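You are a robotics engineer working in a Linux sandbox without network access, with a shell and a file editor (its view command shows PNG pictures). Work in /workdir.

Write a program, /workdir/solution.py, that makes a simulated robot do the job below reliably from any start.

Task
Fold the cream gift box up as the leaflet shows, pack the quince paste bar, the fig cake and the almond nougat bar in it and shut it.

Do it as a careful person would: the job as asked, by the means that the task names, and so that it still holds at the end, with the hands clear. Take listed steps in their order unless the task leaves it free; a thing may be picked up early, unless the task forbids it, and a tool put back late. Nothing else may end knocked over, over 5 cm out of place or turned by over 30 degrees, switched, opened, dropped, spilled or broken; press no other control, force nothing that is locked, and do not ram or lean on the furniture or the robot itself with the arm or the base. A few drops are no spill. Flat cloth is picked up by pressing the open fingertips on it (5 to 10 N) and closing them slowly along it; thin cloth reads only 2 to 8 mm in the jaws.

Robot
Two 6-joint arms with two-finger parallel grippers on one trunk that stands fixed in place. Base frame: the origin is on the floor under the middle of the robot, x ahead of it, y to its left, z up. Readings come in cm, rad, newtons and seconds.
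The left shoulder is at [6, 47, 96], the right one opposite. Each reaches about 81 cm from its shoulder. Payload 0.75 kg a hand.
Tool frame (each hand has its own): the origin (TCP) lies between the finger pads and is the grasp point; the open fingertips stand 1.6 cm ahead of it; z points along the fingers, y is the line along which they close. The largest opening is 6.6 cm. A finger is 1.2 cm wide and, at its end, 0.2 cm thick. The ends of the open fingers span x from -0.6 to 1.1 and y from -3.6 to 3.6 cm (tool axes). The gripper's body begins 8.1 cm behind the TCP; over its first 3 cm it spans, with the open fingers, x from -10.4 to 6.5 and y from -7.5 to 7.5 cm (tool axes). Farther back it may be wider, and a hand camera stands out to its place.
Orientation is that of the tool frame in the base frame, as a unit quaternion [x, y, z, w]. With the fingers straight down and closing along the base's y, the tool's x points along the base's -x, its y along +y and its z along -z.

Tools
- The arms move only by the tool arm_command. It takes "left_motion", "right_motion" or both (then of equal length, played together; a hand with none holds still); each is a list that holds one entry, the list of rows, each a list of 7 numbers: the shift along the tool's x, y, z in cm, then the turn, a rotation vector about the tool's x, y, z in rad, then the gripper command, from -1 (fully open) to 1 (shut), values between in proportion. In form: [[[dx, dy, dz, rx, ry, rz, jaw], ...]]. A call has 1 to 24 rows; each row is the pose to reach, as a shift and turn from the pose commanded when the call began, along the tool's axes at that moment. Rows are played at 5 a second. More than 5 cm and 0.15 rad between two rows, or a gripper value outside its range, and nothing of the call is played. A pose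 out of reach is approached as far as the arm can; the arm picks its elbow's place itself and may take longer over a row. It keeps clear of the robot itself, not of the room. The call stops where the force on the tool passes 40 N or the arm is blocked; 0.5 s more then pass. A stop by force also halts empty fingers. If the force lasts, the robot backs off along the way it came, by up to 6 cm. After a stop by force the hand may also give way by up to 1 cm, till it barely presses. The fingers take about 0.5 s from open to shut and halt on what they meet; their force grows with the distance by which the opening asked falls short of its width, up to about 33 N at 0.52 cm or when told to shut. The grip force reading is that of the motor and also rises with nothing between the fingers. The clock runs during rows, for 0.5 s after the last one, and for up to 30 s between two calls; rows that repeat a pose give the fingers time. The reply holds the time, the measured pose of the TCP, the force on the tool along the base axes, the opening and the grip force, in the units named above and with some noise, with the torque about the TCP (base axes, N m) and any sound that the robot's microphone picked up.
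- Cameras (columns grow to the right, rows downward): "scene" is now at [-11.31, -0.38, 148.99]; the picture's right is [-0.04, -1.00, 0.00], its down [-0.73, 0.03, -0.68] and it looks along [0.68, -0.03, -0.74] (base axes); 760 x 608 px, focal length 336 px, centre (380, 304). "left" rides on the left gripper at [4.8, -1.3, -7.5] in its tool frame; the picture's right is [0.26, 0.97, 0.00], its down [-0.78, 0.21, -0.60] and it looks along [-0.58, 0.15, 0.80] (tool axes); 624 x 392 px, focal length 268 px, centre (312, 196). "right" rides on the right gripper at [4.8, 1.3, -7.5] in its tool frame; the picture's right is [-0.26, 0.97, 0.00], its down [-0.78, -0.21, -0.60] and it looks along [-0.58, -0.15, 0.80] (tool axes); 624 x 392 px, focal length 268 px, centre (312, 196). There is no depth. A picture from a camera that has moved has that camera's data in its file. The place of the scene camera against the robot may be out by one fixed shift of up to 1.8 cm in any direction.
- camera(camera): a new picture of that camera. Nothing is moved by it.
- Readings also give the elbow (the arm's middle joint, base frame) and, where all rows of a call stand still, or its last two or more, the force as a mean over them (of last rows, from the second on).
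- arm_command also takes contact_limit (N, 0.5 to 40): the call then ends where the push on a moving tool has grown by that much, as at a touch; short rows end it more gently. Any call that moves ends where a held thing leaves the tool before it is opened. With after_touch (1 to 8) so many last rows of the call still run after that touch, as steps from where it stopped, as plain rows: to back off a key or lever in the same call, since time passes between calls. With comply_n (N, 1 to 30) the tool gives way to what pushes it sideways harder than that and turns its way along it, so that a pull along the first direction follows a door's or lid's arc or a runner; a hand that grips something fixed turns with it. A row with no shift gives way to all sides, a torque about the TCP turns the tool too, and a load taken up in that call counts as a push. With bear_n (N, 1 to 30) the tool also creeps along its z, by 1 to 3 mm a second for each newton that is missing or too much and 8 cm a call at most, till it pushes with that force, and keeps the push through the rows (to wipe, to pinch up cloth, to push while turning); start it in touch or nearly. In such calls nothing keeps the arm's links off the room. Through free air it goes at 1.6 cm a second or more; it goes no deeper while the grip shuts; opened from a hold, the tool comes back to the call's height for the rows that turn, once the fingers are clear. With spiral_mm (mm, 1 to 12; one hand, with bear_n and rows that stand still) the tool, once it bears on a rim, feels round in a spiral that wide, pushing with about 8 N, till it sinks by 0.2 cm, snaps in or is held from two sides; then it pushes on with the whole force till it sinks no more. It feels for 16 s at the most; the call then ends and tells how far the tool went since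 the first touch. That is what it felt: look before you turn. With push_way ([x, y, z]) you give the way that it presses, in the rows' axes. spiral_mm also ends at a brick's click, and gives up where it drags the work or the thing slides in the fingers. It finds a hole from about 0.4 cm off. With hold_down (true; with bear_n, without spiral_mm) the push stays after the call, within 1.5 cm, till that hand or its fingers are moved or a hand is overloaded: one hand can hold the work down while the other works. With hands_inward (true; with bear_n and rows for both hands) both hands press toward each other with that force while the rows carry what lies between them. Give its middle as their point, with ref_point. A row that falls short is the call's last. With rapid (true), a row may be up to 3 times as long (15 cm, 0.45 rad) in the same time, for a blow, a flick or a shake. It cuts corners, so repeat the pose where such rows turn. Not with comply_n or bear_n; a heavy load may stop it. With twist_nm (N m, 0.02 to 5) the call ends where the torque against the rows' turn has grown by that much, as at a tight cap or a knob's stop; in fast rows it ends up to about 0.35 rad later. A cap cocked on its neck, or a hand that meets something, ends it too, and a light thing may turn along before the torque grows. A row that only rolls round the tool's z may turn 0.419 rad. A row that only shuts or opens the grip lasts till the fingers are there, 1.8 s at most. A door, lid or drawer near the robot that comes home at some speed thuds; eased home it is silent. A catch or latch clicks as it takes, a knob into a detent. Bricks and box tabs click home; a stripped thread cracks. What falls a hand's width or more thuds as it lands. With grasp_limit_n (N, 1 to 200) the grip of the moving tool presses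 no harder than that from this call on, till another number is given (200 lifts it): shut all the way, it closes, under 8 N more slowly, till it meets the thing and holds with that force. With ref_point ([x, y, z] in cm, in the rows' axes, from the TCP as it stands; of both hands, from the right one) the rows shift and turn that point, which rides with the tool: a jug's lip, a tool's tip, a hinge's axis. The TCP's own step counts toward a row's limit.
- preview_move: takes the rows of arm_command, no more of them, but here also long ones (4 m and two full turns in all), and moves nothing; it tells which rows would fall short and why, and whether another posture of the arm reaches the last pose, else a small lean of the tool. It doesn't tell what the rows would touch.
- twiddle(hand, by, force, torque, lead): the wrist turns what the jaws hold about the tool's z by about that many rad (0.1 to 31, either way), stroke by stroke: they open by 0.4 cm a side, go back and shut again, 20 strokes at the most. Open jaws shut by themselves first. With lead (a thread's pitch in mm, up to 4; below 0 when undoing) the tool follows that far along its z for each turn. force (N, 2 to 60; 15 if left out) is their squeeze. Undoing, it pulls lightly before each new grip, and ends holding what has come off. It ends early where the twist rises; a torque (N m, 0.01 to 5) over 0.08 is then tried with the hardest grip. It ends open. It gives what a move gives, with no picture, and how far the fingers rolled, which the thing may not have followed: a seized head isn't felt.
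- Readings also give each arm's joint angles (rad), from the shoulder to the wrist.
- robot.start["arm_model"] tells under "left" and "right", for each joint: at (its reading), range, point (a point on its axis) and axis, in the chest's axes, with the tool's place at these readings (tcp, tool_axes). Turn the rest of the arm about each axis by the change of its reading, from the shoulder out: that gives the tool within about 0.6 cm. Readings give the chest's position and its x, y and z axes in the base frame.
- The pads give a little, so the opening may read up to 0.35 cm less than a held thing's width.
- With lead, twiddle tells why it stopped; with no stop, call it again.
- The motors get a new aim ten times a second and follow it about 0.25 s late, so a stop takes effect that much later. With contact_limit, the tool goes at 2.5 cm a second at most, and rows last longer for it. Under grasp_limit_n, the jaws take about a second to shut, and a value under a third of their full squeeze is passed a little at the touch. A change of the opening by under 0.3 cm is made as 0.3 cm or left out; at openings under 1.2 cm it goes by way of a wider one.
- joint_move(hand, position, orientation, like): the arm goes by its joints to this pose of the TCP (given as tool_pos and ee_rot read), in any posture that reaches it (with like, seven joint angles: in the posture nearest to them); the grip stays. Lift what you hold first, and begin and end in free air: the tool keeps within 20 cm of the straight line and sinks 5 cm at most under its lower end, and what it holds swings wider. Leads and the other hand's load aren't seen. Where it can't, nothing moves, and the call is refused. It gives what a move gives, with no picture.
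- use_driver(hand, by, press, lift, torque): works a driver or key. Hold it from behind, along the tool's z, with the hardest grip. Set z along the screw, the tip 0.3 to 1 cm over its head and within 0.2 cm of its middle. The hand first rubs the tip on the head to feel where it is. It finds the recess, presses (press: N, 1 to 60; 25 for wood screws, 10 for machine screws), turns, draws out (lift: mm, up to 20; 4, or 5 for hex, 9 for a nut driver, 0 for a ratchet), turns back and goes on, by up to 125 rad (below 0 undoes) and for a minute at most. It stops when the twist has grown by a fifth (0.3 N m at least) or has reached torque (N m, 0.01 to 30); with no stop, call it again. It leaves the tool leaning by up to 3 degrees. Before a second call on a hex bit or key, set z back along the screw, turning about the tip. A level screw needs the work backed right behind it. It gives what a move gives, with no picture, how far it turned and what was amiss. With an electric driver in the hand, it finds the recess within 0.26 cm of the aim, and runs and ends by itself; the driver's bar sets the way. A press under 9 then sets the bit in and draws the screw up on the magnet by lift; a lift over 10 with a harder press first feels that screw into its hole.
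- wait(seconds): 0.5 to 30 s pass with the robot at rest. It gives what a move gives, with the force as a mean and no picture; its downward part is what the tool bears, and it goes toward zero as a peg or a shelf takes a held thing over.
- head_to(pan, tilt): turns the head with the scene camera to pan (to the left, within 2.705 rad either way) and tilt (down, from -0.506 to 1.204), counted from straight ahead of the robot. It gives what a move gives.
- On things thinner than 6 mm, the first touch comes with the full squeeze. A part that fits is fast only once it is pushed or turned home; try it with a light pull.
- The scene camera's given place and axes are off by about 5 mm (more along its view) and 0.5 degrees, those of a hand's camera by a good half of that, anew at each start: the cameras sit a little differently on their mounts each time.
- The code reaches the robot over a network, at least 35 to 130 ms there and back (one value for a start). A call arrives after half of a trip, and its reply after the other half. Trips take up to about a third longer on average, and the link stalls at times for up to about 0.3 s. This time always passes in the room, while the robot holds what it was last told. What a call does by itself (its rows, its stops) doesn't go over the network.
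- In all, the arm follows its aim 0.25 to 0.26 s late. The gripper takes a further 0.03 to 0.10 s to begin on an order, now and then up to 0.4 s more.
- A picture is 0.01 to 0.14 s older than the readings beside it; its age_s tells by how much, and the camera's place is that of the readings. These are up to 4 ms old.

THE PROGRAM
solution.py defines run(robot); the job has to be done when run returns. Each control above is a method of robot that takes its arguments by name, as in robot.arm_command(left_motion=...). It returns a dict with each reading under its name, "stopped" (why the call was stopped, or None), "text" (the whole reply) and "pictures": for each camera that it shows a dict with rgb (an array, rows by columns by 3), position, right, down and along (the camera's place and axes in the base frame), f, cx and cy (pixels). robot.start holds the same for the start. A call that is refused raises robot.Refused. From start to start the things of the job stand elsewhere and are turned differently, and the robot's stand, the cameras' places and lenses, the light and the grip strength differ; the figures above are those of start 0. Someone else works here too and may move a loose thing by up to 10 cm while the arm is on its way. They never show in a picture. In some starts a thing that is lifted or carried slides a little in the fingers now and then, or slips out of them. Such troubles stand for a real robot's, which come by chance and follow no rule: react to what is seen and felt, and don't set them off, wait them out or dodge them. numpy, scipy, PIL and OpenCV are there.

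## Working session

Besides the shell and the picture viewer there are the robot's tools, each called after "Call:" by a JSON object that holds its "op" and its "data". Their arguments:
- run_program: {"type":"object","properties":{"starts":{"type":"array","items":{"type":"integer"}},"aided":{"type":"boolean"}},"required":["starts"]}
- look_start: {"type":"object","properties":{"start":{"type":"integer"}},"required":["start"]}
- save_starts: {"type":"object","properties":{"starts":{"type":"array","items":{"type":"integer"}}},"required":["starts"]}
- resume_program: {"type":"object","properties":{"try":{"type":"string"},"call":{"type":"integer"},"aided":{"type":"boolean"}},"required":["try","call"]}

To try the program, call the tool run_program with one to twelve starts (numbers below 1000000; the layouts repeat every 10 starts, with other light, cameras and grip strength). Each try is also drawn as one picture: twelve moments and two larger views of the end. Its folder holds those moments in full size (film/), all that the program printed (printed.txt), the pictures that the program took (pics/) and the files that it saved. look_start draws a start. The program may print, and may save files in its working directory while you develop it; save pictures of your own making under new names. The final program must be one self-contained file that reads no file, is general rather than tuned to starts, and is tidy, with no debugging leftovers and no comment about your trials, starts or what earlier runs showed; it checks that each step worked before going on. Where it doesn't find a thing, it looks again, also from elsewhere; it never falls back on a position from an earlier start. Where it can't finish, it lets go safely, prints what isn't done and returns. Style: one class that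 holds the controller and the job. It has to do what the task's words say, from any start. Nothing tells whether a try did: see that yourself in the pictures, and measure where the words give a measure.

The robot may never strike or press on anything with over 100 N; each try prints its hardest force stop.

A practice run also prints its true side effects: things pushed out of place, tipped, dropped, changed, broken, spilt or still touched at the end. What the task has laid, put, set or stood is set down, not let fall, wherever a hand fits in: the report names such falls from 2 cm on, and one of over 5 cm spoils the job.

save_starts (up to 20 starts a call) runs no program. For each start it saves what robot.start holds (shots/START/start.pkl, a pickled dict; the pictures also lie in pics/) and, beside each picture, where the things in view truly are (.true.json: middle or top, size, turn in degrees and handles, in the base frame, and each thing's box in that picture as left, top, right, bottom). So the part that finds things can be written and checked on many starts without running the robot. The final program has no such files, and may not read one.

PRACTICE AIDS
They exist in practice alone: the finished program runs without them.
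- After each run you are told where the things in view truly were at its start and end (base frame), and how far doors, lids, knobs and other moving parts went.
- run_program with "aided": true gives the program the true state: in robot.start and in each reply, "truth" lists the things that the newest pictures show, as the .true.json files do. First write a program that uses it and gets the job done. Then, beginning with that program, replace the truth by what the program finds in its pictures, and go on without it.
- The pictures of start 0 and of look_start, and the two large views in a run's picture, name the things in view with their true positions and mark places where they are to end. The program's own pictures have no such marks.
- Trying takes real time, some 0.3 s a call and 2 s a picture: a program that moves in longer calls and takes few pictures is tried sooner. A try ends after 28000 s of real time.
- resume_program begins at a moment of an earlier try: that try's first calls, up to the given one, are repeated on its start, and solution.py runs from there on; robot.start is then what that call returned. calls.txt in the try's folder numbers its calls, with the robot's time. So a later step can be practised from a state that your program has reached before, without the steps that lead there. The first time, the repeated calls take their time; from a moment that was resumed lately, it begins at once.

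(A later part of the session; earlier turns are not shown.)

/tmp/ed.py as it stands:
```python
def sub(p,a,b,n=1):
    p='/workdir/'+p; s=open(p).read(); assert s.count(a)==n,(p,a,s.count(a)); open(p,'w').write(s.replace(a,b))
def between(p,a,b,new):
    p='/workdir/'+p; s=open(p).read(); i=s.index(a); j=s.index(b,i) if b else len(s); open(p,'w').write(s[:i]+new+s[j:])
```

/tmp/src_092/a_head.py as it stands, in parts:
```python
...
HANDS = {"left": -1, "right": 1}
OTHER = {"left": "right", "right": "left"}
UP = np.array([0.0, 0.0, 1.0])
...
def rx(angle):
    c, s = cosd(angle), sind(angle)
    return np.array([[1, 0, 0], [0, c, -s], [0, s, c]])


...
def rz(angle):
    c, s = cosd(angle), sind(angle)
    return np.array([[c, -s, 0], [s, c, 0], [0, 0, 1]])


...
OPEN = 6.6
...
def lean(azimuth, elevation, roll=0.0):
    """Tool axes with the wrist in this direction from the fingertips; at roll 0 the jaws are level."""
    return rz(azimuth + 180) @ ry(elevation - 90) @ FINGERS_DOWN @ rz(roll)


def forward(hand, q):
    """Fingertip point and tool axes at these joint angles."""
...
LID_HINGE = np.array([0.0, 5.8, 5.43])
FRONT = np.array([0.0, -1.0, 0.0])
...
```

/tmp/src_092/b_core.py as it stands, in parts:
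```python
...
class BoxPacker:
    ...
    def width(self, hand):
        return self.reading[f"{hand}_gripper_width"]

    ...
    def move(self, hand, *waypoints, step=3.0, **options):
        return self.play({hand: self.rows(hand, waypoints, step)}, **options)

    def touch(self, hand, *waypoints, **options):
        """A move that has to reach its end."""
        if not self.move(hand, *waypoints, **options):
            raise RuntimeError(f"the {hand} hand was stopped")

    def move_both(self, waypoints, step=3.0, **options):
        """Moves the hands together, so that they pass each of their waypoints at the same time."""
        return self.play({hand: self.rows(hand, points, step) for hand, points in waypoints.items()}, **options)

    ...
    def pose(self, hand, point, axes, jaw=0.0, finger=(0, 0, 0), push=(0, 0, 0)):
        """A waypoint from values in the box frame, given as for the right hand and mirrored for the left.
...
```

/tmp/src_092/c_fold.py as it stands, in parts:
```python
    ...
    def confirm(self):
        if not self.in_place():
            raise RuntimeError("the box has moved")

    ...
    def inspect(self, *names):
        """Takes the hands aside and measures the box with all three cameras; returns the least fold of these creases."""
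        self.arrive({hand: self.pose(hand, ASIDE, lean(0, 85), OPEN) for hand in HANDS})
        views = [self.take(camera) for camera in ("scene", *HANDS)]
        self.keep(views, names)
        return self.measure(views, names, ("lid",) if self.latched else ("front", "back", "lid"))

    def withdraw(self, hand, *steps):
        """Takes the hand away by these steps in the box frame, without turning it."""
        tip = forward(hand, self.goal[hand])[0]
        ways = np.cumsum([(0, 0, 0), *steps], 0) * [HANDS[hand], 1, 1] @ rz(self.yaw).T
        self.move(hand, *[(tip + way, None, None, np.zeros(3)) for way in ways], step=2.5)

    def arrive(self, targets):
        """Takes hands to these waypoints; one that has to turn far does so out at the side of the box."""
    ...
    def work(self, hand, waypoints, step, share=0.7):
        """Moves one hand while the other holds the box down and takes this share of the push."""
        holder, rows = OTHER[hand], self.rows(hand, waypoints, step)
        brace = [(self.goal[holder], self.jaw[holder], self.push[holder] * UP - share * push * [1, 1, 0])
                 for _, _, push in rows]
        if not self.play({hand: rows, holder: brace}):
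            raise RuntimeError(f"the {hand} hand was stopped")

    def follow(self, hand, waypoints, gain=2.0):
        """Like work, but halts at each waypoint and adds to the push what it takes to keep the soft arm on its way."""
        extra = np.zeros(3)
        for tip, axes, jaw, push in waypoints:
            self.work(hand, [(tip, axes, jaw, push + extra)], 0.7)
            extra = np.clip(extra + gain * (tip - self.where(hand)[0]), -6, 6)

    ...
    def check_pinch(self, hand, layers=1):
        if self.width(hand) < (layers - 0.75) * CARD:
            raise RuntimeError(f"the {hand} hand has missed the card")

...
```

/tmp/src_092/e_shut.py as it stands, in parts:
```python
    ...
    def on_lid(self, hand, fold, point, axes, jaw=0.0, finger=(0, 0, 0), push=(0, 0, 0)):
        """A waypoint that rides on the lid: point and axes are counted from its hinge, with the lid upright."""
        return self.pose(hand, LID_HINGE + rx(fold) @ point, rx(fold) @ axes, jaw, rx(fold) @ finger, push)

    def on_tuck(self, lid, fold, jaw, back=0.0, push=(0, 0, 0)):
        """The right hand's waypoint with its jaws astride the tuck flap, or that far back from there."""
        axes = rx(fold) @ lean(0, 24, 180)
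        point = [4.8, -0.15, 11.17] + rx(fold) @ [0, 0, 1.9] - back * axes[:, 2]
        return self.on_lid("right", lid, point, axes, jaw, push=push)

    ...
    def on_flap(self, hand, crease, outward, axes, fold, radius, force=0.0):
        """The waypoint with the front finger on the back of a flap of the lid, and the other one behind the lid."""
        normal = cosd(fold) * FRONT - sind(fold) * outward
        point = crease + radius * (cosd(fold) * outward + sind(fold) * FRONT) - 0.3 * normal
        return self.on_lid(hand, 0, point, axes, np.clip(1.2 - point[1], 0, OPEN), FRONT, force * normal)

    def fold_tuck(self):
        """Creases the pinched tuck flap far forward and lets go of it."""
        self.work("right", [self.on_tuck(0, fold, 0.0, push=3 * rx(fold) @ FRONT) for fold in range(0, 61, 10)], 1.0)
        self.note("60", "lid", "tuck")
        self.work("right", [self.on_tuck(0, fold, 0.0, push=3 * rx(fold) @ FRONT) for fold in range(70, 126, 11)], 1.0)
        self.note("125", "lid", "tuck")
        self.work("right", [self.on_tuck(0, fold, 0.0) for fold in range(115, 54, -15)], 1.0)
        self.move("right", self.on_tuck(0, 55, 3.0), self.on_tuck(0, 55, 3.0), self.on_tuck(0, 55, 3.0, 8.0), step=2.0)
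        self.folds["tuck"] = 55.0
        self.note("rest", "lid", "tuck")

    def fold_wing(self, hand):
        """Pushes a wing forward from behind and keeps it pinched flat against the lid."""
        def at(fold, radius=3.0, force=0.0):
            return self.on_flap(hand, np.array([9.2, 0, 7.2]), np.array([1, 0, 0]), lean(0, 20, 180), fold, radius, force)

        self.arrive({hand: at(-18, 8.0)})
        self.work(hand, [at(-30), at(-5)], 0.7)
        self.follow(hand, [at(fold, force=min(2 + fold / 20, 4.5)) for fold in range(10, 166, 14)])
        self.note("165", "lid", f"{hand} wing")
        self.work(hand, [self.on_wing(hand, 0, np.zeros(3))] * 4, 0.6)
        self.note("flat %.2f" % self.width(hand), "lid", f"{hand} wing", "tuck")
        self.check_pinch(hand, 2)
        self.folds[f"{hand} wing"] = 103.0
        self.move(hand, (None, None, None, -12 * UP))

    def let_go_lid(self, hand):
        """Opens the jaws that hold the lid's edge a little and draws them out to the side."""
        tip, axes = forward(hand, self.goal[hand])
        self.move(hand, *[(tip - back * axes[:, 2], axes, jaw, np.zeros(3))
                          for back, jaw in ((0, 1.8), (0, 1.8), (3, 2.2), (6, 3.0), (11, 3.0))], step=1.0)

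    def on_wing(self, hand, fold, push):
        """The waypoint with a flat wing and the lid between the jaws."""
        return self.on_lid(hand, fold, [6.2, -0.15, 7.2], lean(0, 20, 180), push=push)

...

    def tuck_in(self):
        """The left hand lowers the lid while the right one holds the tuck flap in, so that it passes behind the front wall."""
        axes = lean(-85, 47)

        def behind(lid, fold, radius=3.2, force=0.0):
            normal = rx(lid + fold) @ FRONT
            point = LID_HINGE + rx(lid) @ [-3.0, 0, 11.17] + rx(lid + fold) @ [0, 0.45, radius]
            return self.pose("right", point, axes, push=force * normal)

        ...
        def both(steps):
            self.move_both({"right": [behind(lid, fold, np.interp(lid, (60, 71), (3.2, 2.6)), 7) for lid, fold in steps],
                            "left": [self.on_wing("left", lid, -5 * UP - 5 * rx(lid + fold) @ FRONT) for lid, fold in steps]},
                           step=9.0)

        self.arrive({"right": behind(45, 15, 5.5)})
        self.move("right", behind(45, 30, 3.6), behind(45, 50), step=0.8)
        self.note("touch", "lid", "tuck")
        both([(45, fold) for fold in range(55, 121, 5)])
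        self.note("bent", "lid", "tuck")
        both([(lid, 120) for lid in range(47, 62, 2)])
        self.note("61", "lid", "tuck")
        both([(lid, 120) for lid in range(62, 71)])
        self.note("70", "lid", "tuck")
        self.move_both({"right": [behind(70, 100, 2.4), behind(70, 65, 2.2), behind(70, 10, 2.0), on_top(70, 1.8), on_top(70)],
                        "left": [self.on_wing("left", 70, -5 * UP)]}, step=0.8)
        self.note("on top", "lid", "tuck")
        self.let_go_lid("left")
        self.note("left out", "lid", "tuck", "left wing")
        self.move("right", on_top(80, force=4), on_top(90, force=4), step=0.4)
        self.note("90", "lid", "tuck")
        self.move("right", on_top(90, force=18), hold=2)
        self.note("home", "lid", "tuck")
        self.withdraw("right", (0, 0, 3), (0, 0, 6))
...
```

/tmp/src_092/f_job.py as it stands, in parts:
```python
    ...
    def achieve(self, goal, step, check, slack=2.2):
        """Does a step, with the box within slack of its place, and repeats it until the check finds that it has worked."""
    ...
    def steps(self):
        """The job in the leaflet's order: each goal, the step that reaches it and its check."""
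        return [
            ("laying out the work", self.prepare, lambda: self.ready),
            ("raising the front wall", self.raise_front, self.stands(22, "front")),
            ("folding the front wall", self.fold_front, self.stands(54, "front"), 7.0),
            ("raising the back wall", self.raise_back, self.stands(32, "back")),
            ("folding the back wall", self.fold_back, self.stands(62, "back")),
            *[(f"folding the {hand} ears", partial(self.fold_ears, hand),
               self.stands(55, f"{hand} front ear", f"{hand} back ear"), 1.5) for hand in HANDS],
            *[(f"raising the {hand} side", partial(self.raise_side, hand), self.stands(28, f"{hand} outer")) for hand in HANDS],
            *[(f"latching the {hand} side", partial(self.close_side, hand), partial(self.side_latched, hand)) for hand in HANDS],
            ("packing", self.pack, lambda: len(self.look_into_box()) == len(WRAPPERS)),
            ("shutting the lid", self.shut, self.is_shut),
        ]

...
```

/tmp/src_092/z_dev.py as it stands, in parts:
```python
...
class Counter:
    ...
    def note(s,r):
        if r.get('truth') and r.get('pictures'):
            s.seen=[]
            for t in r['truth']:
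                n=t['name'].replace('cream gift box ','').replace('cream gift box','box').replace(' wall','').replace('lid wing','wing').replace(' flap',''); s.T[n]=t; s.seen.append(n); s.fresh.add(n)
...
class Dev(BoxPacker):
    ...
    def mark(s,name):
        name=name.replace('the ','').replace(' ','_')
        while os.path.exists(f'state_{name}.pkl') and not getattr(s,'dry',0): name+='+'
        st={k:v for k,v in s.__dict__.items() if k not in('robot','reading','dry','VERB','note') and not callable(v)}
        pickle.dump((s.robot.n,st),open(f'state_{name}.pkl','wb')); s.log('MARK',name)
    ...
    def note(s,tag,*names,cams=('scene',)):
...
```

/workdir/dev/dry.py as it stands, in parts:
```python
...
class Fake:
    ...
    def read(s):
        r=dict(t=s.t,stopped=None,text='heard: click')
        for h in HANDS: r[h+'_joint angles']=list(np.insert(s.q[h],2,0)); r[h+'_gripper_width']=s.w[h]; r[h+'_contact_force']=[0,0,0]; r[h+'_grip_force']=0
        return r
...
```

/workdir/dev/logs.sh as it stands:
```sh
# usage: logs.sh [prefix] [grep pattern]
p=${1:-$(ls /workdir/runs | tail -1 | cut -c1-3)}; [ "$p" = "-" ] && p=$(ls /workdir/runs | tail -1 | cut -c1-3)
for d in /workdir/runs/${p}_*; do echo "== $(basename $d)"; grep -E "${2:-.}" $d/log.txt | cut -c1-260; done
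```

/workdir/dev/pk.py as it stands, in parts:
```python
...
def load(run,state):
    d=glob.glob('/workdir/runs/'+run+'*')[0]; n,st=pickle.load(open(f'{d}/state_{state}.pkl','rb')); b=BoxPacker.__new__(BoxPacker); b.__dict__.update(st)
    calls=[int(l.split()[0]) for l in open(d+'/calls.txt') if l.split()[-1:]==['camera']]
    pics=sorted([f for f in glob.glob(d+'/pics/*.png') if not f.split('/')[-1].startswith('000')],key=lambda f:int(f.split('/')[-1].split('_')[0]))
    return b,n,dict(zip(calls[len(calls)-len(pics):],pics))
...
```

```bash
cd /workdir && cat dev/dry.py | head -150; cat dev/hand.py | head -60; sh dev/logs.sh 089 | head -60
```

```text
# dry run: perfect kinematic robot, no vision
import sys,json,os,pickle
os.makedirs('/tmp/dry',exist_ok=True); src=open('/workdir/solution.py').read(); os.chdir('/tmp/dry'); exec(src)
class Fake:
    class Refused(Exception): pass
    def __init__(s,st):
        s.q={h:st['aim'][h]+JOINT_SAG for h in HANDS}; s.cmd={h:forward(h,st['aim'][h]) for h in HANDS}; s.w=dict(st['jaw']); s.t=0; s.start=s.read()
        s.pics=pickle.load(open('/workdir/shots/7/start.pkl','rb'))['pictures']
    def read(s):
        r=dict(t=s.t,stopped=None,text='heard: click')
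        for h in HANDS: r[h+'_joint angles']=list(np.insert(s.q[h],2,0)); r[h+'_gripper_width']=s.w[h]; r[h+'_contact_force']=[0,0,0]; r[h+'_grip_force']=0
        return r
    def arm_command(s,left_motion=None,right_motion=None,**kw):
        for h,m in (('left',left_motion),('right',right_motion)):
            if not m: continue
            rows=np.array([[0]*7]+m[0],float); n=len(m[0])
            d=np.linalg.norm(np.diff(rows[:,:3],axis=0),axis=1).max(); a=max((Rotation.from_rotvec(x[3:6]).inv()*Rotation.from_rotvec(y[3:6])).magnitude() for x,y in zip(rows,rows[1:]))
            if d>5 or a>0.15: print('ROW TOO LONG',h,round(d,1),round(a,3),[f.name+str(f.lineno) for f in traceback.extract_stack()[-6:-2]])
            t,A=s.cmd[h]; B=A@from_rotvec(rows[-1,3:6]); s.cmd[h]=(t-A@TIP+A@rows[-1,:3]+B@TIP,B); s.w[h]=(1-rows[-1,6])*3.3; s.q[h]=BOX[0].goal[h]-BOX[0].offset[h]
        s.t+=n*0.2+0.6; return s.read()
    def preview_move(s,**k): return {'text':'ok'}
    def wait(s,seconds): return s.read()
    def camera(s,camera): return {'pictures':s.pics}
n,st=pickle.loads(base64.b64decode(STATE)); b=Dev(Counter(Fake(st),n)); b.__dict__.update(st); b.__dict__.setdefault('table',np.float32([[[22,-48]],[[22,48]],[[88,48]],[[88,-48]]])); BOX=[b]; b.dry=True
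if os.environ.get('FAR'): b.far=float(os.environ['FAR']); b.origin,b.yaw=b.work_place(); b.origin=b.origin+eval(os.environ.get('OFF','[0,0]'))+[0] if 0 else b.origin+np.r_[eval(os.environ.get('OFF','[0,0]')),0]
b.confirm=lambda *a,**k:999; b.check_pinch=lambda *a:0; w0=b.width; b.width=lambda h:max(w0(h),0.9); b.robot.r.read0=0; b.inspect=lambda *a:b.arrive({h:b.pose(h,ASIDE,lean(0,85),OPEN) for h in HANDS}) or 90; b.track=lambda *a,**k:999; b.report=lambda *a:0; b.take=lambda c:{'camera':c}; b.locate=lambda *a,**k:999; b.robot.T['box']=dict(centre=0,yaw=0,tilt=0)
PK={'quince paste bar':np.array([36.7,33.9,75.]),'fig cake':np.array([46.9,31.6,27.]),'almond nougat bar':np.array([30,-37.5,9.])}
if os.environ.get('PARKED'): PK={'quince paste bar':np.array([36.,46,0.]),'fig cake':np.array([48,46,0.]),'almond nougat bar':np.array([30,-46,0.])}
if os.environ.get('PARKED')=='2': PK={'quince paste bar':np.array([30.,46,50.]),'fig cake':np.array([54,46,50.]),'almond nougat bar':np.array([42,-46,-50.])}
b.see_packet=lambda name,*a:PK[name]; carry0=b.carry; width0=b.width
b.in_place=lambda:True; IN={}; b.look_into_box=lambda:(b.park(),dict(IN))[1]
def carry(hand,name,place,way,*a):
    if a: IN[name]=(rz(-b.yaw)@(a[0][-1][0]-b.origin))[0]
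    b.width=lambda h:4.1; r=carry0(hand,name,place,way,*a); b.width=width0; PK[name]=np.r_[way[-1][0][:2],np.degrees(np.arctan2(way[-1][1][1,0],way[-1][1][0,0]))]; return r
b.carry=carry
exec(open('/workdir/dev/hand.py').read()); FR=[]; play0=b.play; SHOW=eval(sys.argv[1]) if len(sys.argv)>1 else []
def play(paths,**k):
    n=max(map(len,paths.values())); worst={}; st=[f for f in traceback.extract_stack() if f.name not in('play','move','move_both','fly','work','<module>','script')]
    for i in sorted(set(list(range(1,n,2))+[n-1])):
        hands={h:(*forward(h,paths[h][min(i,len(paths[h])-1)][0]),paths[h][min(i,len(paths[h])-1)][1]) if h in paths else (*forward(h,b.goal[h]),b.jaw[h]) for h in HANDS}
        for key,v in tight(clearances(hands,b.origin,b.yaw,b.folds,b.far)).items():
            if key[0][2]=='f' and key[1][:2]!='R.' and (key[0][0]=='L' and 'left' not in paths or key[0][0]=='R' and 'right' not in paths or key[1] in('table','floor') and v>-0.15 or len(paths)==2 and np.linalg.norm(paths['left' if key[0][0]=='L' else 'right'][0][2])>12): continue
            if v<worst.get(key,(9,))[0]: worst[key]=(v,i)
    for h,pa in paths.items():
        Q=np.array([r[0] for r in pa])
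        if np.ptp(Q,axis=0).max()>1e-6 and (Q[:,4].min()<0.27 or abs(Q[:,[3,5]]).max()>2.85 or Q[:,1].max()>1.1): worst[('JOINT',h)]=(f'pitch{Q[:,4].min():.2f},tw{abs(Q[:,3]).max():.2f},roll{abs(Q[:,5]).max():.2f},sh{Q[:,1].max():.2f}',0)
    if os.environ.get('ONLY'): worst={k:v for k,v in worst.items() if __import__('re').search(os.environ['ONLY'],k[0]+'|'+k[1])}
    r=play0(paths,**k)
    if b.robot.n in SHOW: FR.append(draw(hands,b.origin,b.yaw,b.folds,str(b.robot.n)))
    if worst: print('#%d'%b.robot.n,'/'.join(f.name for f in st[-2:]),n,' '.join(f'{a}|{c}:{v}@{i}' for (a,c),(v,i) in list(worst.items())[:6]))
    return r
if os.environ.get('CHECK','1')=='1': b.play=play
try: script(b)
finally:
    if FR: cv2.imwrite('/workdir/v/b.png',np.vstack(FR))
print('dry ok, calls',b.robot.n-n,'time',round(b.reading['t']))
# shape of a hand in its tool frame (convex parts), clearances and drawings; needs a_head names in globals
import numpy as np, itertools, functools
from scipy.spatial import ConvexHull
def boxpts(x,y,z): return np.array(list(itertools.product(x,y,z)),float)
@functools.lru_cache(None)
def parts(jaw,side=1):
    out={}
    for s in (-1,1):
        out['f%s'%('+' if s>0 else '-')]=np.concatenate([boxpts((-0.16,0.88),(s*jaw/2,s*(jaw/2+0.2)),(1.6,)),boxpts((-2.0,2.3),(s*jaw/2,s*(jaw/2+2.2)),(-4.6,)),boxpts((-1.8,2.0),(s*jaw/2,s*(jaw/2+2.8)),(-8.1,))])
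    out['rail']=boxpts((-2.8,2.5),(-7.5,7.5),(-8.1,-10.5))
    out['cam']=np.concatenate([boxpts((4.0,6.5),(side*0.2,side*2.4),(-7.2,-9)),boxpts((2,),(0,side*1.5),(-9,-10.5))])
    out['d405']=np.concatenate([boxpts((-10.4,-6),(-2.3,2.3),(-9.5,-14)),boxpts((-2.5,),(-2,2),(-9.5,-12))])
    out['body']=boxpts((-2.8,2.5),(-3.5,3.5),(-10.5,-22))
    res={}
    for n,P in out.items():
        H=ConvexHull(P); E=set()
        for s in H.simplices: E|={tuple(sorted(p)) for p in itertools.combinations(s,2)}
        S=np.concatenate([np.linspace(P[a],P[b],max(2,int(np.linalg.norm(P[a]-P[b])/0.8))) for a,b in E])
        res[n]=(P,np.unique(H.equations.round(6),axis=0),S)
    return res
def panel_grid(outline):
    lo,hi=outline.min(0),outline.max(0); g=np.array([(u,v,0.15) for u in np.arange(lo[0],hi[0],0.5) for v in np.arange(lo[1],hi[1],0.5)])
    c=np.float32(outline[:,:2]); g=g[[cv2.pointPolygonTest(c,(float(p[0]),float(p[1])),False)>0 for p in g]]
    return np.concatenate([g.reshape(-1,3),outline]+[np.linspace(a,b,int(np.linalg.norm(a-b)/0.3)+2) for a,b in zip(outline,np.roll(outline,1,0))])
GRID={n:panel_grid(p[3]) for n,p in PANELS.items()}
def sdist(eq,pts): return (pts@eq[:,:3].T+eq[:,3]).max(1).min()
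def clearances(hands,origin,yaw,folds,far=66):
    out={}; fr=panel_frames(folds); W={n:origin+(g@fr[n][0].T+fr[n][1])@rz(yaw).T for n,g in GRID.items()}
    world={}
    for h,(tip,R,jaw) in hands.items():
        ps=parts(round(float(jaw),1),HANDS[h]); loc={n:(w-tip)@R+TIP for n,w in W.items()}
        for n,(P,eq,S) in ps.items():
            S=tip+(S-TIP)@R.T; world[h,n]=S; k=h[0].upper()+'.'+n
            out[k,'table']=S[:,2].min()-origin[2]
            out[k,'platform']=np.maximum(S[:,0]-19.5,S[:,2]-83).min(); out[k,'leaflet']=(far+0.25*(S[:,2]-origin[2])-S[:,0]).min()
            for m,l in loc.items(): out[k,m]=sdist(eq,l)-0.15
    if len(hands)==2:
        for a,b_ in (('left','right'),('right','left')):
            tip,R,jaw=hands[a]
            for n,(P,eq,S) in parts(round(float(jaw),1),HANDS[a]).items():
                for m in parts(6.6):
                    key=('L.'+n,'R.'+m) if a=='left' else ('L.'+m,'R.'+n)
                    out[key]=min(out.get(key,99),sdist(eq,(world[b_,m]-tip)@R+TIP))
    return out
def tight(c,limit=0.8): return {k:round(float(v),1) for k,v in sorted(c.items(),key=lambda x:x[1]) if v<(limit if k[1][:2]!='R.' else limit+1)}
def draw(hands,origin,yaw,folds,label='',S=7):
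    ims=[]; fr=panel_frames(folds)
    for ax,c in (((0,1),(0,4)),((0,2),(0,15)),((1,2),(2,15))):
        im=np.full((40*S,56*S if ax[0]==0 else 44*S,3),255,np.uint8); px=lambda P:np.int32(np.c_[(P[:,ax[0]]-c[0])*S+im.shape[1]/2,-(P[:,ax[1]]-c[1])*S+im.shape[0]/2])
        for n,p in PANELS.items(): cv2.polylines(im,[px(p[3]@fr[n][0].T+fr[n][1])],True,(0,140,0),1,cv2.LINE_AA)
        for h,(tip,R,jaw) in hands.items():
            for n,(P,_,_) in parts(round(float(jaw),1),HANDS[h]).items(): cv2.polylines(im,[cv2.convexHull(px((tip+(P-TIP)@R.T-origin)@rz(yaw)))],True,(200,0,0) if h=='left' else (0,0,220),1,cv2.LINE_AA)
        cv2.rectangle(im,(0,0),(im.shape[1]-1,im.shape[0]-1),(0,0,0)); ims.append(im)
    cv2.putText(ims[0],label,(4,14),0,0.5,(0,0,0)); return np.hstack(ims)
== 089_start37
#494 744s    INSPECT at [36.8 -0.7] err [-0.41 -0.39] -0.8 front:88/? back:88/? lid:6/?
#502 758s    pinched 0.18 lid:6 tuck:0 box [37.2, -0.3, 74.1] -91.0 F [-3 -5  3] [ 0  0 -1]
#504 760s    held lid:1 tuck:0 box [37.2, -0.3, 74.1] -91.0 F [-2 -4 12] [ 0  0 -1]
#520 784s    136 lid:0 Rwing:143 box [36.9, -0.1, 74.2] -93.0 F [-3 -1 12] [ 6 -7  3]
#521 785s    width 0.51
#523 788s    out lid:1 Rwing:91 tuck:1 box [37.3, -0.2, 74.2] -91.0 F [ 0  1 12] [-2  7 -6]
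#526 795s    125 lid:7 tuck:120 Rwing:91 box [38.1, -0.3, 74.2] -93.0 F [-4 -4 13] [-2  4 -4]
#528 799s    back lid:7 tuck:44 Rwing:91 box [38.2, -0.4, 74.1] -93.0 F [ 0 -1  2] [-1  3 -4]
#536 812s    INSPECT at [37.8 -0.8] err [-0.44 -0.44] -0.4 front:88/? back:88/? lid:10/? tuck:48/?
#536 812s MARK folding_right_wing
#544 828s    pinched 0.19 lid:6 tuck:54 box [38.2, -0.4, 74.1] -93.0 F [ 1  3 -1] [ 5 -2  4]
#546 830s    held lid:-1 tuck:53 box [38.1, -0.4, 74.2] -92.0 F [ 1  3 -1] [ 5 -4 10]
#562 854s    136 lid:-1 Lwing:145 box [37.9, -0.4, 74.2] -91.0 F [-5 -7  2] [ 2  1 11]
#563 855s    width 0.54
#565 859s    out lid:-1 Lwing:93 tuck:53 box [38.2, -0.4, 74.2] -93.0 F [ 2  7 -6] [ 0  0 10]
#573 872s    INSPECT at [37.8 -1.1] err [-0.44 -0.71] -0.3 front:88/? back:88/? lid:5/? tuck:47/?
#573 872s MARK folding_left_wing
#580 886s    near lid:4 tuck:53 box [38.2, -0.5, 74.1] -92.0 F [-5 -8  3] [-9  6  0]
#582 889s    38 lid:33 tuck:81 Lwing:93 Rwing:90 box [38.2, -0.5, 74.1] -92.0 F [-2 -5  3] [0 0 5]
#584 892s    bent lid:43 tuck:122 Lwing:93 Rwing:90 box [38.2, -0.5, 74.1] -92.0 F [1 4 0] [ 2 -4  7]
#586 894s    61 lid:48 tuck:130 box [38.1, -0.5, 74.1] -92.0 F [ 4 10  0] [-2  0  8]
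#588 896s    70 lid:54 tuck:130 box [38.1, -0.5, 74.1] -92.0 F [0 5 1] [ 1 -2  9]
#590 898s    on top lid:52 tuck:108 box [35.7, -0.2, 74.1] -92.0 F [0 0 1] [-8  5  1]
#592 900s    90 lid:70 tuck:108 box [35.7, -0.1, 74.1] -92.0 F [0 0 0] [ 8  0 24]
#594 902s    home lid:70 tuck:109 box [35.7, -0.1, 74.1] -92.0 F [0 0 1] [ 4  0 35]
#597 906s    free lid:40 tuck:74 Lwing:93 Rwing:90 box [35.4, -0.2, 74.1] -92.0 F [ 0  1 -4] [-1  0 -4]
#603 913s    INSPECT at [34.7 -0.6] err [-0.75 -0.37] -0.1 front:88/? back:88/91 lid:42/40 tuck:76/74
#603 913s MARK shutting_lid
```

```bash
cd /workdir && cat > /tmp/e.py <<'EOF'
exec(open('/tmp/ed.py').read())
p='/workdir/src/e_shut.py'
between(p,'    def fold_tuck(self):','    def let_go_lid(self, hand):','''    def fold_tuck(self):
        """Creases the pinched tuck flap far forward and lets go of it."""
        self.work("right", [self.on_tuck(0, fold, 0.0, push=-8 * UP) for fold in range(0, 127, 9)], 1.0)
        self.note("125", "lid", "tuck", "left wing")
        self.work("right", [self.on_tuck(0, fold, 0.0, push=-(115 - fold) / 20 * UP) for fold in range(115, 54, -15)], 1.0)
        self.move("right", self.on_tuck(0, 55, 3.0), self.on_tuck(0, 55, 3.0), self.on_tuck(0, 55, 3.0, 8.0), step=2.0)
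        self.folds["tuck"] = 55.0
        self.note("rest", "lid", "tuck", "left wing")

    def fold_wing(self, hand):
        """Pushes a wing forward from behind, pinches it flat against the lid for a moment and keeps hold of both."""
        def at(fold, radius=3.0, force=0.0):
            return self.on_flap(hand, np.array([9.2, 0, 7.2]), np.array([1, 0, 0]), lean(0, 20, 180), fold, radius, force)

        self.arrive({hand: at(-18, 8.0)})
        self.work(hand, [at(-30), at(-5)], 0.7)
        self.follow(hand, [at(fold, force=min(2 + fold / 20, 4.5)) for fold in range(10, 137, 14)])
        self.note("136", "lid", f"{hand} wing")
        self.work(hand, [at(155, 2.6, 4.5)] + [self.on_wing(hand, 0, jaw=0.0)] * 3, 0.6)
        self.log("   width", self.width(hand))
        self.check_pinch(hand, 2)
        self.move(hand, self.on_wing(hand, 0), self.on_wing(hand, 0, -4 * UP))
        self.folds[f"{hand} wing"] = 92.0
        self.note("held %.2f" % self.width(hand), "lid", f"{hand} wing", "tuck")

''')
between(p,'    def on_wing(self, hand, fold, push):','    def tuck_in(self):','''    def on_wing(self, hand, fold, push=(0, 0, 0), jaw=1.6):
        """The waypoint with the lid and its wing between the jaws; a wing that was kept flat would not spring back."""
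        return self.on_lid(hand, fold, [6.9, 0.15, 7.2], lean(0, 20, 180), jaw, -FRONT, push)

    def lower_lid(self):
        """Swings the lid half shut with both wings held in, so that they come down inside the side walls."""
        self.move_both({hand: [self.on_wing(hand, fold, -3 * UP) for fold in range(0, 46, 5)] for hand in HANDS}, step=1.0)
        self.folds["lid"] = 45.0
        self.note("half", "lid", "tuck", "left wing", "right wing")
        self.let_go_lid("right")
        self.note("right out", "lid", "right wing")

''')
sub(p,'((0, 1.8), (0, 1.8), (3, 2.2), (6, 3.0), (11, 3.0))','((0, 2.0), (3, 2.4), (6, 3.0), (11, 3.0))')
sub(p,'-5 * UP - 5 * rx(lid + fold) @ FRONT)','-3 * UP - 5 * rx(lid + fold) @ FRONT)')
sub(p,'self.on_wing("left", 70, -5 * UP)','self.on_wing("left", 70, -3 * UP)')
sub(p,'self.note("bent", "lid", "tuck")','self.note("bent", "lid", "tuck", "left wing")')
sub(p,'self.note("70", "lid", "tuck")','self.note("70", "lid", "tuck", "left wing")')
EOF
cat /tmp/ed.py; python3 /tmp/e.py; cat > dev/shut.py <<'EOF'
def script(b):
    b.ready=True; b.inspect('lid')
    for st in b.steps()[-1:]:
        b.achieve(st[0],st[1],(lambda c=st[2]: c() or 1))
EOF
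python3 dev/mk.py dev/shut.py 084_start37 packing; FAR=62.5 sh dev/d.sh; ls runs | tail -32 | tr '\n' ' '
```

```text
def sub(p,a,b,n=1):
    p='/workdir/'+p; s=open(p).read(); assert s.count(a)==n,(p,a,s.count(a)); open(p,'w').write(s.replace(a,b))
def between(p,a,b,new):
    p='/workdir/'+p; s=open(p).read(); i=s.index(a); j=s.index(b,i) if b else len(s); open(p,'w').write(s[:i]+new+s[j:])
084_start37 call 488
dry ok, calls 130 time 128
shut/hold_tuck R.f+|tuck:-0.9 R.f-|tuck:-0.8
shut/fold_wing R.f+|tuck:-0.9 R.f-|tuck:0.6 L.f+|left wing:-0.7 L.f-|left wing:-0.8 L.f-|lid:-0.7 L.f+|lid:0.4 R.f-|right wing:-0.6 R.f+|right wing:-0.8 R.f+|lid:-0.7 R.f-|lid:0.4
fold_wing/follow R.f+|tuck:-0.9 L.f+|left wing:0.4 R.f-|tuck:0.6 L.f-|left wing:0.5 L.f-|lid:0.5 R.f-|right wing:0.4 R.f+|right wing:0.5 R.f+|lid:0.5
shut/fold_tuck R.f+|tuck:-0.9 R.f-|tuck:0.6 R.f-|right wing:0.8
shut/lower_lid R.f-|right wing:-0.7 L.f-|left wing:-0.6 R.f+|right wing:-0.6 L.f+|left wing:-0.6 L.f-|lid:-0.1 R.f+|lid:-0.1
lower_lid/let_go_lid R.f-|right wing:-0.7 R.f+|lid:0.2 R.f+|right wing:0.2
shut/tuck_in R.f-|tuck:-1.1 R.f+|tuck:-1.0 L.f-|left wing:-0.6 L.f+|left wing:-0.6 L.f+|left top:0.6 L.f+|left outer:0.6 L.f+|left inner:0.7 R.f-|front:0.8
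tuck_in/both L.f-|lid:-0.7 L.f-|left wing:-0.7 L.f+|left wing:-0.7 R.f-|tuck:-0.9 R.f+|tuck:-0.8 L.f+|lid:0.3 L.f+|left top:0.6 L.f+|left outer:0.6
tuck_in/let_go_lid L.f-|left wing:-0.6 L.f+|left wing:-0.3 L.f+|left outer:-0.1 L.f+|left top:-0.1 L.f+|left inner:0.1 L.f+|left front ear:0.5
tuck_in/withdraw R.f-|tuck:-1.0 R.f+|tuck:-0.8
084_start34 084_start35 084_start36 084_start37 084_start38 084_start39 085_start40 085_start41 085_start42 085_start43 085_start44 085_start45 085_start46 085_start47 085_start48 085_start49 086_start49 087_start49 088_start49 089_start37 090_start37 091_start37 092_start50 092_start51 092_start52 092_start53 092_start54 092_start55 092_start56 092_start57 092_start58 092_start59 Traceback (most recent call last):
  File "/tmp/e.py", line 3, in <module>
    between(p,'    def fold_tuck(self):','    def let_go_lid(self, hand):','''    def fold_tuck(self):
    ~~~~~~~^^^^^^^^^^^^^^^^^^^^^^^^^^^^^^^^^^^^^^^^^^^^^^^^^^^^^^^^^^^^^^^^^^^^^^^^^^^^^^^^^^^^^^^^^^^
            """Creases the pinched tuck flap far forward and lets go of it."""
            ^^^^^^^^^^^^^^^^^^^^^^^^^^^^^^^^^^^^^^^^^^^^^^^^^^^^^^^^^^^^^^^^^^
    ...<22 lines>...
    
    
    ''')
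    ^^^^
  File "<string>", line 4, in between
FileNotFoundError: [Errno 2] No such file or directory: '/workdir//workdir/src/e_shut.py'
```

```bash
cd /workdir && sed -i "s#p='/workdir/src/e_shut.py'#p='src/e_shut.py'#" /tmp/e.py && python3 /tmp/e.py && for d in runs/08[34]_*; do [ -f $d/state_packing.pkl ] && python3 -c "
import pickle,sys
print('$d',pickle.load(open('$d/state_packing.pkl','rb'))[0])"; done; python3 dev/mk.py dev/shut.py 084_start37 packing; FAR=62.5 sh dev/d.sh | cut -c1-150
```

```text
runs/083_start21 518
runs/083_start22 493
runs/083_start24 516
runs/083_start26 539
runs/083_start27 473
runs/083_start29 519
runs/084_start30 522
runs/084_start31 498
runs/084_start32 492
runs/084_start33 487
runs/084_start34 498
runs/084_start35 512
runs/084_start36 481
runs/084_start37 488
runs/084_start38 483
runs/084_start39 482
084_start37 call 488
dry ok, calls 123 time 124
shut/hold_tuck R.f+|tuck:-0.9 R.f-|tuck:-0.8
shut/fold_wing R.f+|tuck:-0.9 R.f-|tuck:0.6 L.f+|left wing:-0.5 L.f-|left wing:-0.5 L.f-|lid:-0.4 L.f+|lid:0.1 R.f-|right wing:-0.4 R.f+|right wing:-0
fold_wing/follow R.f+|tuck:-0.9 L.f+|left wing:-0.5 R.f-|tuck:0.6 L.f-|left wing:-0.4 L.f-|lid:-0.4 R.f-|right wing:0.4 R.f+|right wing:0.5 R.f+|lid:0
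shut/fold_tuck R.f+|tuck:-0.6 L.f+|left wing:-0.5 L.f-|left wing:-0.4 L.f-|lid:-0.4 R.f-|tuck:0.6 R.f-|right wing:0.7
shut/lower_lid R.f+|right wing:-0.6 L.f+|left wing:-0.6 R.f-|right wing:-0.6 L.f-|left wing:-0.6 L.f-|lid:-0.2 R.f+|lid:-0.2
lower_lid/let_go_lid R.f-|right wing:-0.4 R.f+|lid:-0.2 R.f+|right wing:-0.2
shut/tuck_in R.f-|tuck:-1.1 R.f+|tuck:-1.0 L.f-|left wing:-0.5 L.f+|left top:-0.3 L.f+|left outer:-0.2 L.f+|left inner:-0.1 L.f+|left wing:-0.0 L.rail
tuck_in/both L.f+|left wing:-0.6 L.f-|left wing:-0.6 L.f-|lid:-0.4 R.f-|tuck:-0.9 R.f+|tuck:-0.8 L.f+|left top:-0.3 L.f+|left outer:-0.2
tuck_in/let_go_lid L.f-|left wing:-0.4 L.f+|left outer:-0.2 L.f+|left top:-0.1 L.f+|left inner:0.0 L.f+|left wing:0.2 L.f+|left front ear:0.4
tuck_in/withdraw R.f-|tuck:-1.0 R.f+|tuck:-0.8
```

Call:
{"op": "resume_program", "data": {"try": "084_start37", "call": 488, "aided": true}}

```text
start 37: the program ran to its end; ended at 840 s after 70 calls; force stops 0; side effects: none; picture: runs/093_start37/film.png
truly, at the start (base frame, cm): cream gift box middle [37.3, -10.1, 74.1], turned -60.0 degrees; quince paste bar middle [36.7, 33.9, 75.0], turned -105.0 degrees; cream gift box inside top [37.7, -9.9, 74.3], turned -60.0 degrees; fig cake middle [46.9, 31.6, 75.0], turned 27.0 degrees; almond nougat bar middle [30.0, -37.4, 75.0], turned -171.0 degrees; cream gift box front wall middle [30.1, -14.3, 74.1], turned to 0.0 degrees (shut 90.0, open 0.0); cream gift box right front ear middle [36.4, -25.0, 74.1], turned to -0.0 degrees (shut 90.0, open 0.0); cream gift box left front ear middle [23.9, -3.4, 74.1], turned to -0.0 degrees (shut 90.0, open 0.0); cream gift box back wall middle [44.6, -5.8, 74.1], turned to -0.0 degrees (shut 90.0, open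 0.0); cream gift box right outer wall middle [43.8, -21.3, 74.1], turned to -0.0 degrees (shut 90.0, open 0.0); cream gift box left outer wall middle [30.8, 1.2, 74.1], turned to -0.0 degrees (shut 90.0, open 0.0); cream gift box left inner wall middle [27.8, 6.3, 74.1], turned to 0.0 degrees (shut 90.0, open 0.0); cream gift box right wall top middle [45.3, -23.9, 74.1], turned to 0.0 degrees (shut 90.0, open 0.0); cream gift box left wall top middle [29.3, 3.8, 74.1], turned to 0.0 degrees (shut 90.0, open 0.0); cream gift box right back ear middle [50.7, -16.7, 74.1], turned to 0.0 degrees (shut 90.0, open 0.0); cream gift box left back ear middle [38.2, 4.9, 74.1], turned to 0.0 degrees (shut 90.0, open 0.0)
truly, at the end (base frame, cm): cream gift box middle [36.2, 0.4, 74.1], turned -101.0 degrees; quince paste bar middle [37.3, 5.7, 75.3], turned 169.0 degrees; cream gift box inside top [36.6, 0.4, 74.3], turned -101.0 degrees; fig cake middle [36.4, 0.8, 75.3], turned -10.0 degrees; almond nougat bar middle [35.1, -4.6, 75.3], turned 170.0 degrees; cream gift box right lid wing middle [39.4, -11.5, 85.2], turned to 1.4 degrees (shut 90.0, open 0.0); cream gift box left lid wing middle [41.4, 8.7, 85.1], turned to 93.3 degrees (shut 90.0, open 0.0); cream gift box left wall top middle [38.1, 10.3, 79.4], turned to 93.6 degrees (shut 90.0, open 0.0); cream gift box right wall top middle [34.3, -9.4, 79.4], turned to 92.9 degrees (shut 90.0, open 0.0); cream gift box left front ear middle [34.9, 10.9, 76.6], turned to 89.5 degrees (shut 90.0, open 0.0); cream gift box left outer wall middle [38.2, 10.6, 76.8], turned to 89.5 degrees (shut 90.0, open 0.0); cream gift box left inner wall middle [38.0, 9.9, 76.8], turned to 85.7 degrees (shut 90.0, open 0.0); cream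 gift box right outer wall middle [34.2, -9.7, 76.8], turned to 89.5 degrees (shut 90.0, open 0.0); cream gift box right inner wall middle [34.4, -9.0, 76.8], turned to 86.4 degrees (shut 90.0, open 0.0); cream gift box left back ear middle [41.2, 9.6, 76.7], turned to 89.5 degrees (shut 90.0, open 0.0); cream gift box tuck flap middle [39.4, -0.2, 91.9], turned to 52.0 degrees (shut 90.0, open 0.0)
truly, parts that move: cream gift box front wall turns from 90 (shut) to 0 (open) degrees: 0 at the start, 0 to 137.6 on the way, 90.5 at the end; cream gift box right front ear turns from 90 (shut) to 0 (open) degrees: -0 at the start, -2.3 to 153.6 on the way, 89.5 at the end; cream gift box left front ear turns from 90 (shut) to 0 (open) degrees: -0 at the start, -2.7 to 153.8 on the way, 89.5 at the end; cream gift box back wall turns from 90 (shut) to 0 (open) degrees: -0 at the start, -0 to 90.5 on the way, 90.5 at the end; cream gift box right outer wall turns from 90 (shut) to 0 (open) degrees: -0 at the start, -0.1 to 90.5 on the way, 89.5 at the end; cream gift box left outer wall turns from 90 (shut) to 0 (open) degrees: -0 at the start, -0.6 to 90.6 on the way, 89.5 at the end; cream gift box left inner wall turns from 90 (shut) to 0 (open) degrees: 0 at the start, 0 to 111.2 on the way, 85.7 at the end; cream gift box right wall top turns from 90 (shut) to 0 (open) degrees: 0 at the start, 0 to 98.3 on the way, 92.9 at the end
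```

```bash
cd /workdir && sh dev/logs.sh -
```

```text
== 093_start37
#494 744s    INSPECT at [36.8 -0.7] err [-0.4  -0.38] -0.9 front:88/? back:88/? lid:6/?
#498 746s    INSPECT at [36.9 -0.8] err [-0.32 -0.46] -0.7 front:88/? back:88/? lid:7/?
#506 759s    pinched 0.18 lid:6 tuck:0 box [37.1, -0.3, 74.2] -91.0 F [1 2 0] [ 2 -2  2]
#508 761s    held lid:1 tuck:-1 Lwing:-2 box [37.1, -0.3, 74.2] -91.0 F [3 3 0] [ 3 -5 12]
#524 785s    136 lid:1 Lwing:155 box [36.9, -0.4, 74.2] -89.0 F [-4 -7  3] [ 3  2 11]
#525 786s    width 0.51
#527 788s    held 1.63 lid:2 Lwing:157 tuck:-1 box [37.2, -0.2, 74.2] -90.0 F [ 1  5 -4] [ 1 -1 11]
#530 795s    125 lid:4 tuck:123 Lwing:155 box [37.4, -0.1, 74.2] -90.0 F [ 0  4 -3] [ 5 -4 12]
#533 800s    rest lid:3 tuck:52 Lwing:155 box [37.4, -0.1, 74.2] -91.0 F [ 1  2 -3] [-3  5 -5]
#548 821s    136 lid:6 Rwing:2 box [36.1, 0.4, 74.1] -102.0 F [ 0  1 -1] [ 3 -4  4]
#549 822s    width 0.0
#549 822s PRINT shutting the lid: the right hand has missed the card
#558 840s    INSPECT at [35.6 -0.1] err [-0.63 -0.51] -0.8 front:88/? back:88/? lid:5/? tuck:50/52
#558 840s MARK shutting_lid
```

```bash
cd /workdir && cat > src/e_shut.py <<'EOF'

    # ---------------------------------------------------------------------------------- shutting

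    def on_lid(self, hand, fold, point, axes, jaw=0.0, finger=(0, 0, 0), push=(0, 0, 0)):
        """A waypoint that rides on the lid: point and axes are counted from its hinge, with the lid upright."""
        return self.pose(hand, LID_HINGE + rx(fold) @ point, rx(fold) @ axes, jaw, rx(fold) @ finger, push)

    def on_tuck(self, hand, lid, fold, jaw=0.0, back=0.0, force=0.0):
        """The waypoint with the jaws astride the tuck flap, or that far back from there."""
        axes = rx(fold) @ lean(0, 24, 180)
        point = [4.8, -0.15, 11.17] + rx(fold) @ [0, 0, 1.9] - back * axes[:, 2]
        return self.on_lid(hand, lid, point, axes, jaw, push=-force * UP)

    def on_wing(self, hand, lid, push=(0, 0, 0), jaw=1.6):
        """The waypoint with the lid and a wing between the jaws, which stay ajar: a wing kept flat would set too far in."""
        return self.on_lid(hand, lid, [6.9, 0.15, 7.2], lean(0, 20, 180), jaw, -FRONT, push)

    def hold_tuck(self, hand):
        """Pinches the tuck flap, sets the lid upright by it and holds the box down."""
        lid, fold = self.folds["lid"], self.folds.get("tuck", 0.0)
        self.arrive({hand: self.on_tuck(hand, lid, fold, 4.4, 8.0)})
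        self.confirm()
        self.touch(hand, self.on_tuck(hand, lid, fold, 4.4), step=1.5, settle=True)
        self.move(hand, self.on_tuck(hand, lid, fold), hold=3)
        self.note("pinched %.2f" % self.width(hand), "lid", "tuck")
        self.check_pinch(hand)
        self.move(hand, *[self.on_tuck(hand, part * lid, fold, force=10 * (1 - part))
                          for part in np.linspace(1, 0, 7)], step=1.0)
        self.folds.update(lid=0.0, tuck=fold)
        self.note("held", "lid", "tuck")

    def let_go_lid(self, hand):
        """Opens the jaws that hold the lid a little and draws them out to the side."""
        tip, axes = forward(hand, self.goal[hand])
        self.move(hand, *[(tip - back * axes[:, 2], axes, jaw, np.zeros(3))
                          for back, jaw in ((0, 2.0), (0, 2.0), (3, 2.4), (6, 3.0), (11, 3.0))], step=1.0)

    def crease_tuck(self, hand):
        """Bends the pinched tuck flap far forward and back to where it will rest."""
        self.move(hand, *[self.on_tuck(hand, 0, fold, force=10) for fold in range(0, 127, 9)],
                  *[self.on_tuck(hand, 0, fold, force=(120 - fold) / 7) for fold in range(120, 49, -10)], step=1.0)
        self.folds["tuck"] = 50.0
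        self.note("creased", "lid", "tuck", "right wing")

    def fold_wing(self, hand, hold=0):
        """Pushes a wing forward from behind and pinches it to the lid, while the other hand holds the tuck flap."""
        def at(fold, radius=3.0, force=0.0):
            along, normal = rz(-fold) @ [1, 0, 0], rz(-fold) @ FRONT
            point = [9.2, 0, 7.2] + radius * along - 0.3 * normal
            return self.on_lid(hand, 0, point, lean(0, 20, 180), np.clip(1.2 - point[1], 0, OPEN), FRONT, force * normal)

        self.hold_tuck(OTHER[hand])
        self.arrive({hand: at(-18, 8.0)})
        self.work(hand, [at(-30), at(-5)], 0.7)
        self.follow(hand, [at(fold, force=min(2 + fold / 20, 4.5)) for fold in range(10, 137, 14)])
        self.note("136", "lid", f"{hand} wing")
        self.work(hand, [at(155, 2.6, 4.5)] + [self.on_wing(hand, 0, jaw=0.0)] * (3 + hold), 0.6)
        self.check_pinch(hand, 2)
        self.folds[f"{hand} wing"] = 94.0

    def crease_lid(self):
        """Folds the right wing, for just so long that it springs back to a right angle, and the tuck flap."""
        self.fold_wing("right", hold=7)
        self.let_go_lid("right")
        self.note("out", "lid", "right wing", "tuck")
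        if self.folds["tuck"] < 35:
            self.crease_tuck("left")
        self.let_go_lid("left")

    def lid_creased(self):
        self.inspect("lid", "tuck")
        return "right wing" in self.folds and self.folds["tuck"] > 35

    def lower_lid(self):
        """Folds the left wing, keeps hold of the lid by it and swings that half shut."""
        self.fold_wing("left")
        self.move("left", self.on_wing("left", 0), self.on_wing("left", 0, -3 * UP))
        self.note("held %.2f" % self.width("left"), "lid", "left wing", "right wing", "tuck")
        self.let_go_lid("right")
        self.note("right out", "lid", "left wing", "right wing", "tuck")
        self.move("left", *[self.on_wing("left", lid, -3 * UP) for lid in range(0, 46, 5)], step=1.0)
        self.folds["lid"] = 45.0
        self.note("half", "lid", "tuck", "left wing", "right wing")

    def tuck_in(self):
        """The left hand lowers the lid while the right one holds the tuck flap in, so that it passes behind the front wall."""
        axes = lean(-85, 47)

        def behind(lid, fold, radius=3.2, force=0.0):
            normal = rx(lid + fold) @ FRONT
            point = LID_HINGE + rx(lid) @ [-3.0, 0, 11.17] + rx(lid + fold) @ [0, 0.45, radius]
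            return self.pose("right", point, axes, push=force * normal)

        def on_top(lid, above=0.0, force=0.0):
            return self.pose("right", LID_HINGE + rx(lid) @ [0, 0.5 + above, 9.6], axes, push=-force * UP)

        def both(steps):
            self.move_both({"right": [behind(lid, fold, np.interp(lid, (60, 71), (3.2, 2.6)), 7) for lid, fold in steps],
                            "left": [self.on_wing("left", lid, -3 * UP - 5 * rx(lid + fold) @ FRONT) for lid, fold in steps]},
                           step=9.0)

        self.arrive({"right": behind(45, 15, 5.5)})
        self.move("right", behind(45, 30, 3.6), behind(45, 50), step=0.8)
        self.note("touch", "lid", "tuck")
        both([(45, fold) for fold in range(55, 121, 5)])
        self.note("bent", "lid", "tuck", "left wing")
        both([(lid, 120) for lid in range(47, 62, 2)])
        self.note("61", "lid", "tuck")
        both([(lid, 120) for lid in range(62, 71)])
        self.note("70", "lid", "tuck", "left wing")
        self.move_both({"right": [behind(70, 100, 2.4), behind(70, 65, 2.2), behind(70, 10, 2.0), on_top(70, 1.8), on_top(70)],
                        "left": [self.on_wing("left", 70, -3 * UP)]}, step=0.8)
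        self.note("on top", "lid", "tuck")
        self.let_go_lid("left")
        self.note("left out", "lid", "tuck", "left wing")
        self.move("right", on_top(80, force=4), on_top(90, force=4), step=0.4)
        self.note("90", "lid", "tuck")
        self.move("right", on_top(90, force=18), hold=2)
        self.note("home", "lid", "tuck")
        self.withdraw("right", (0, 0, 3), (0, 0, 6))
        self.folds.update(lid=90.0, tuck=90.0)
        self.note("free", "lid", "tuck", "left wing", "right wing")

    def shut(self):
        self.lower_lid()
        self.mark("half")
        self.tuck_in()
        self.withdraw("left", (4, 0, 8))

    def is_shut(self):
        self.inspect("lid", "tuck")
        return self.folds["lid"] > 83 and self.folds["tuck"] > 76
EOF
cat > /tmp/e.py <<'EOF'
exec(open('/tmp/ed.py').read())
sub('src/f_job.py','''            ("shutting the lid",''','''            ("creasing the lid's flaps", self.crease_lid, self.lid_creased),
            ("shutting the lid",''')
EOF
python3 /tmp/e.py; cat > dev/shut.py <<'EOF'
def script(b):
    b.ready=True; b.inspect('lid')
    for st in b.steps()[-2:]:
        b.achieve(st[0],st[1],(lambda c=st[2]: c() or 1))
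EOF
python3 dev/mk.py dev/shut.py 084_start37 packing; FAR=62.5 sh dev/d.sh | cut -c1-200
```

```text
084_start37 call 488
dry ok, calls 136 time 156
fold_wing/hold_tuck L.f-|tuck:-0.9 L.f+|tuck:-0.8 R.f+|tuck:-0.7 R.f-|tuck:0.3
crease_lid/fold_wing L.f-|tuck:-0.9 L.f+|tuck:0.6 R.f-|right wing:-0.4 R.f+|right wing:-0.5 R.f+|lid:-0.4 R.f-|lid:0.1
fold_wing/follow L.f-|tuck:-0.9 R.f-|right wing:0.4 L.f+|tuck:0.6 R.f+|right wing:0.5 R.f+|lid:0.6 R.f+|tuck:-0.7 R.f-|tuck:0.3 L.f+|left wing:0.4 L.f-|left wing:0.5 L.f-|lid:0.6
crease_lid/let_go_lid R.f-|right wing:-0.4 R.f+|lid:0.5 R.f+|right wing:0.5 L.f-|tuck:0.3
crease_lid/crease_tuck L.f-|tuck:-0.6 L.f+|tuck:0.6
hold_tuck/touch R.f-|right wing:0.0
lower_lid/fold_wing R.f+|tuck:-0.7 R.f-|tuck:0.3 L.f+|left wing:-0.4 L.f-|left wing:-0.5 L.f-|lid:-0.4 L.f+|lid:0.1
shut/lower_lid L.f-|left wing:-0.6 L.f-|lid:-0.4 L.f+|left wing:-0.6
lower_lid/let_go_lid R.f+|tuck:0.3 R.f-|right wing:0.5
shut/tuck_in R.f-|tuck:-1.1 R.f+|tuck:-1.1 L.f-|left wing:-0.5 L.f+|left top:-0.3 L.f+|left outer:-0.2 L.f+|left inner:-0.1 L.f+|left wing:-0.0 L.rail|table:0.4
tuck_in/both L.f+|left wing:-0.6 L.f-|left wing:-0.6 L.f-|lid:-0.4 R.f-|tuck:-1.0 R.f+|tuck:-0.9 L.f+|left top:-0.3 L.f+|left outer:-0.2
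tuck_in/let_go_lid L.f-|left wing:-0.5 L.f+|left outer:-0.4 L.f+|left top:-0.4 L.f+|left inner:-0.3 L.f+|left wing:0.1 L.f+|left front ear:0.2
tuck_in/withdraw R.f-|tuck:-1.0 R.f+|tuck:-0.9
```

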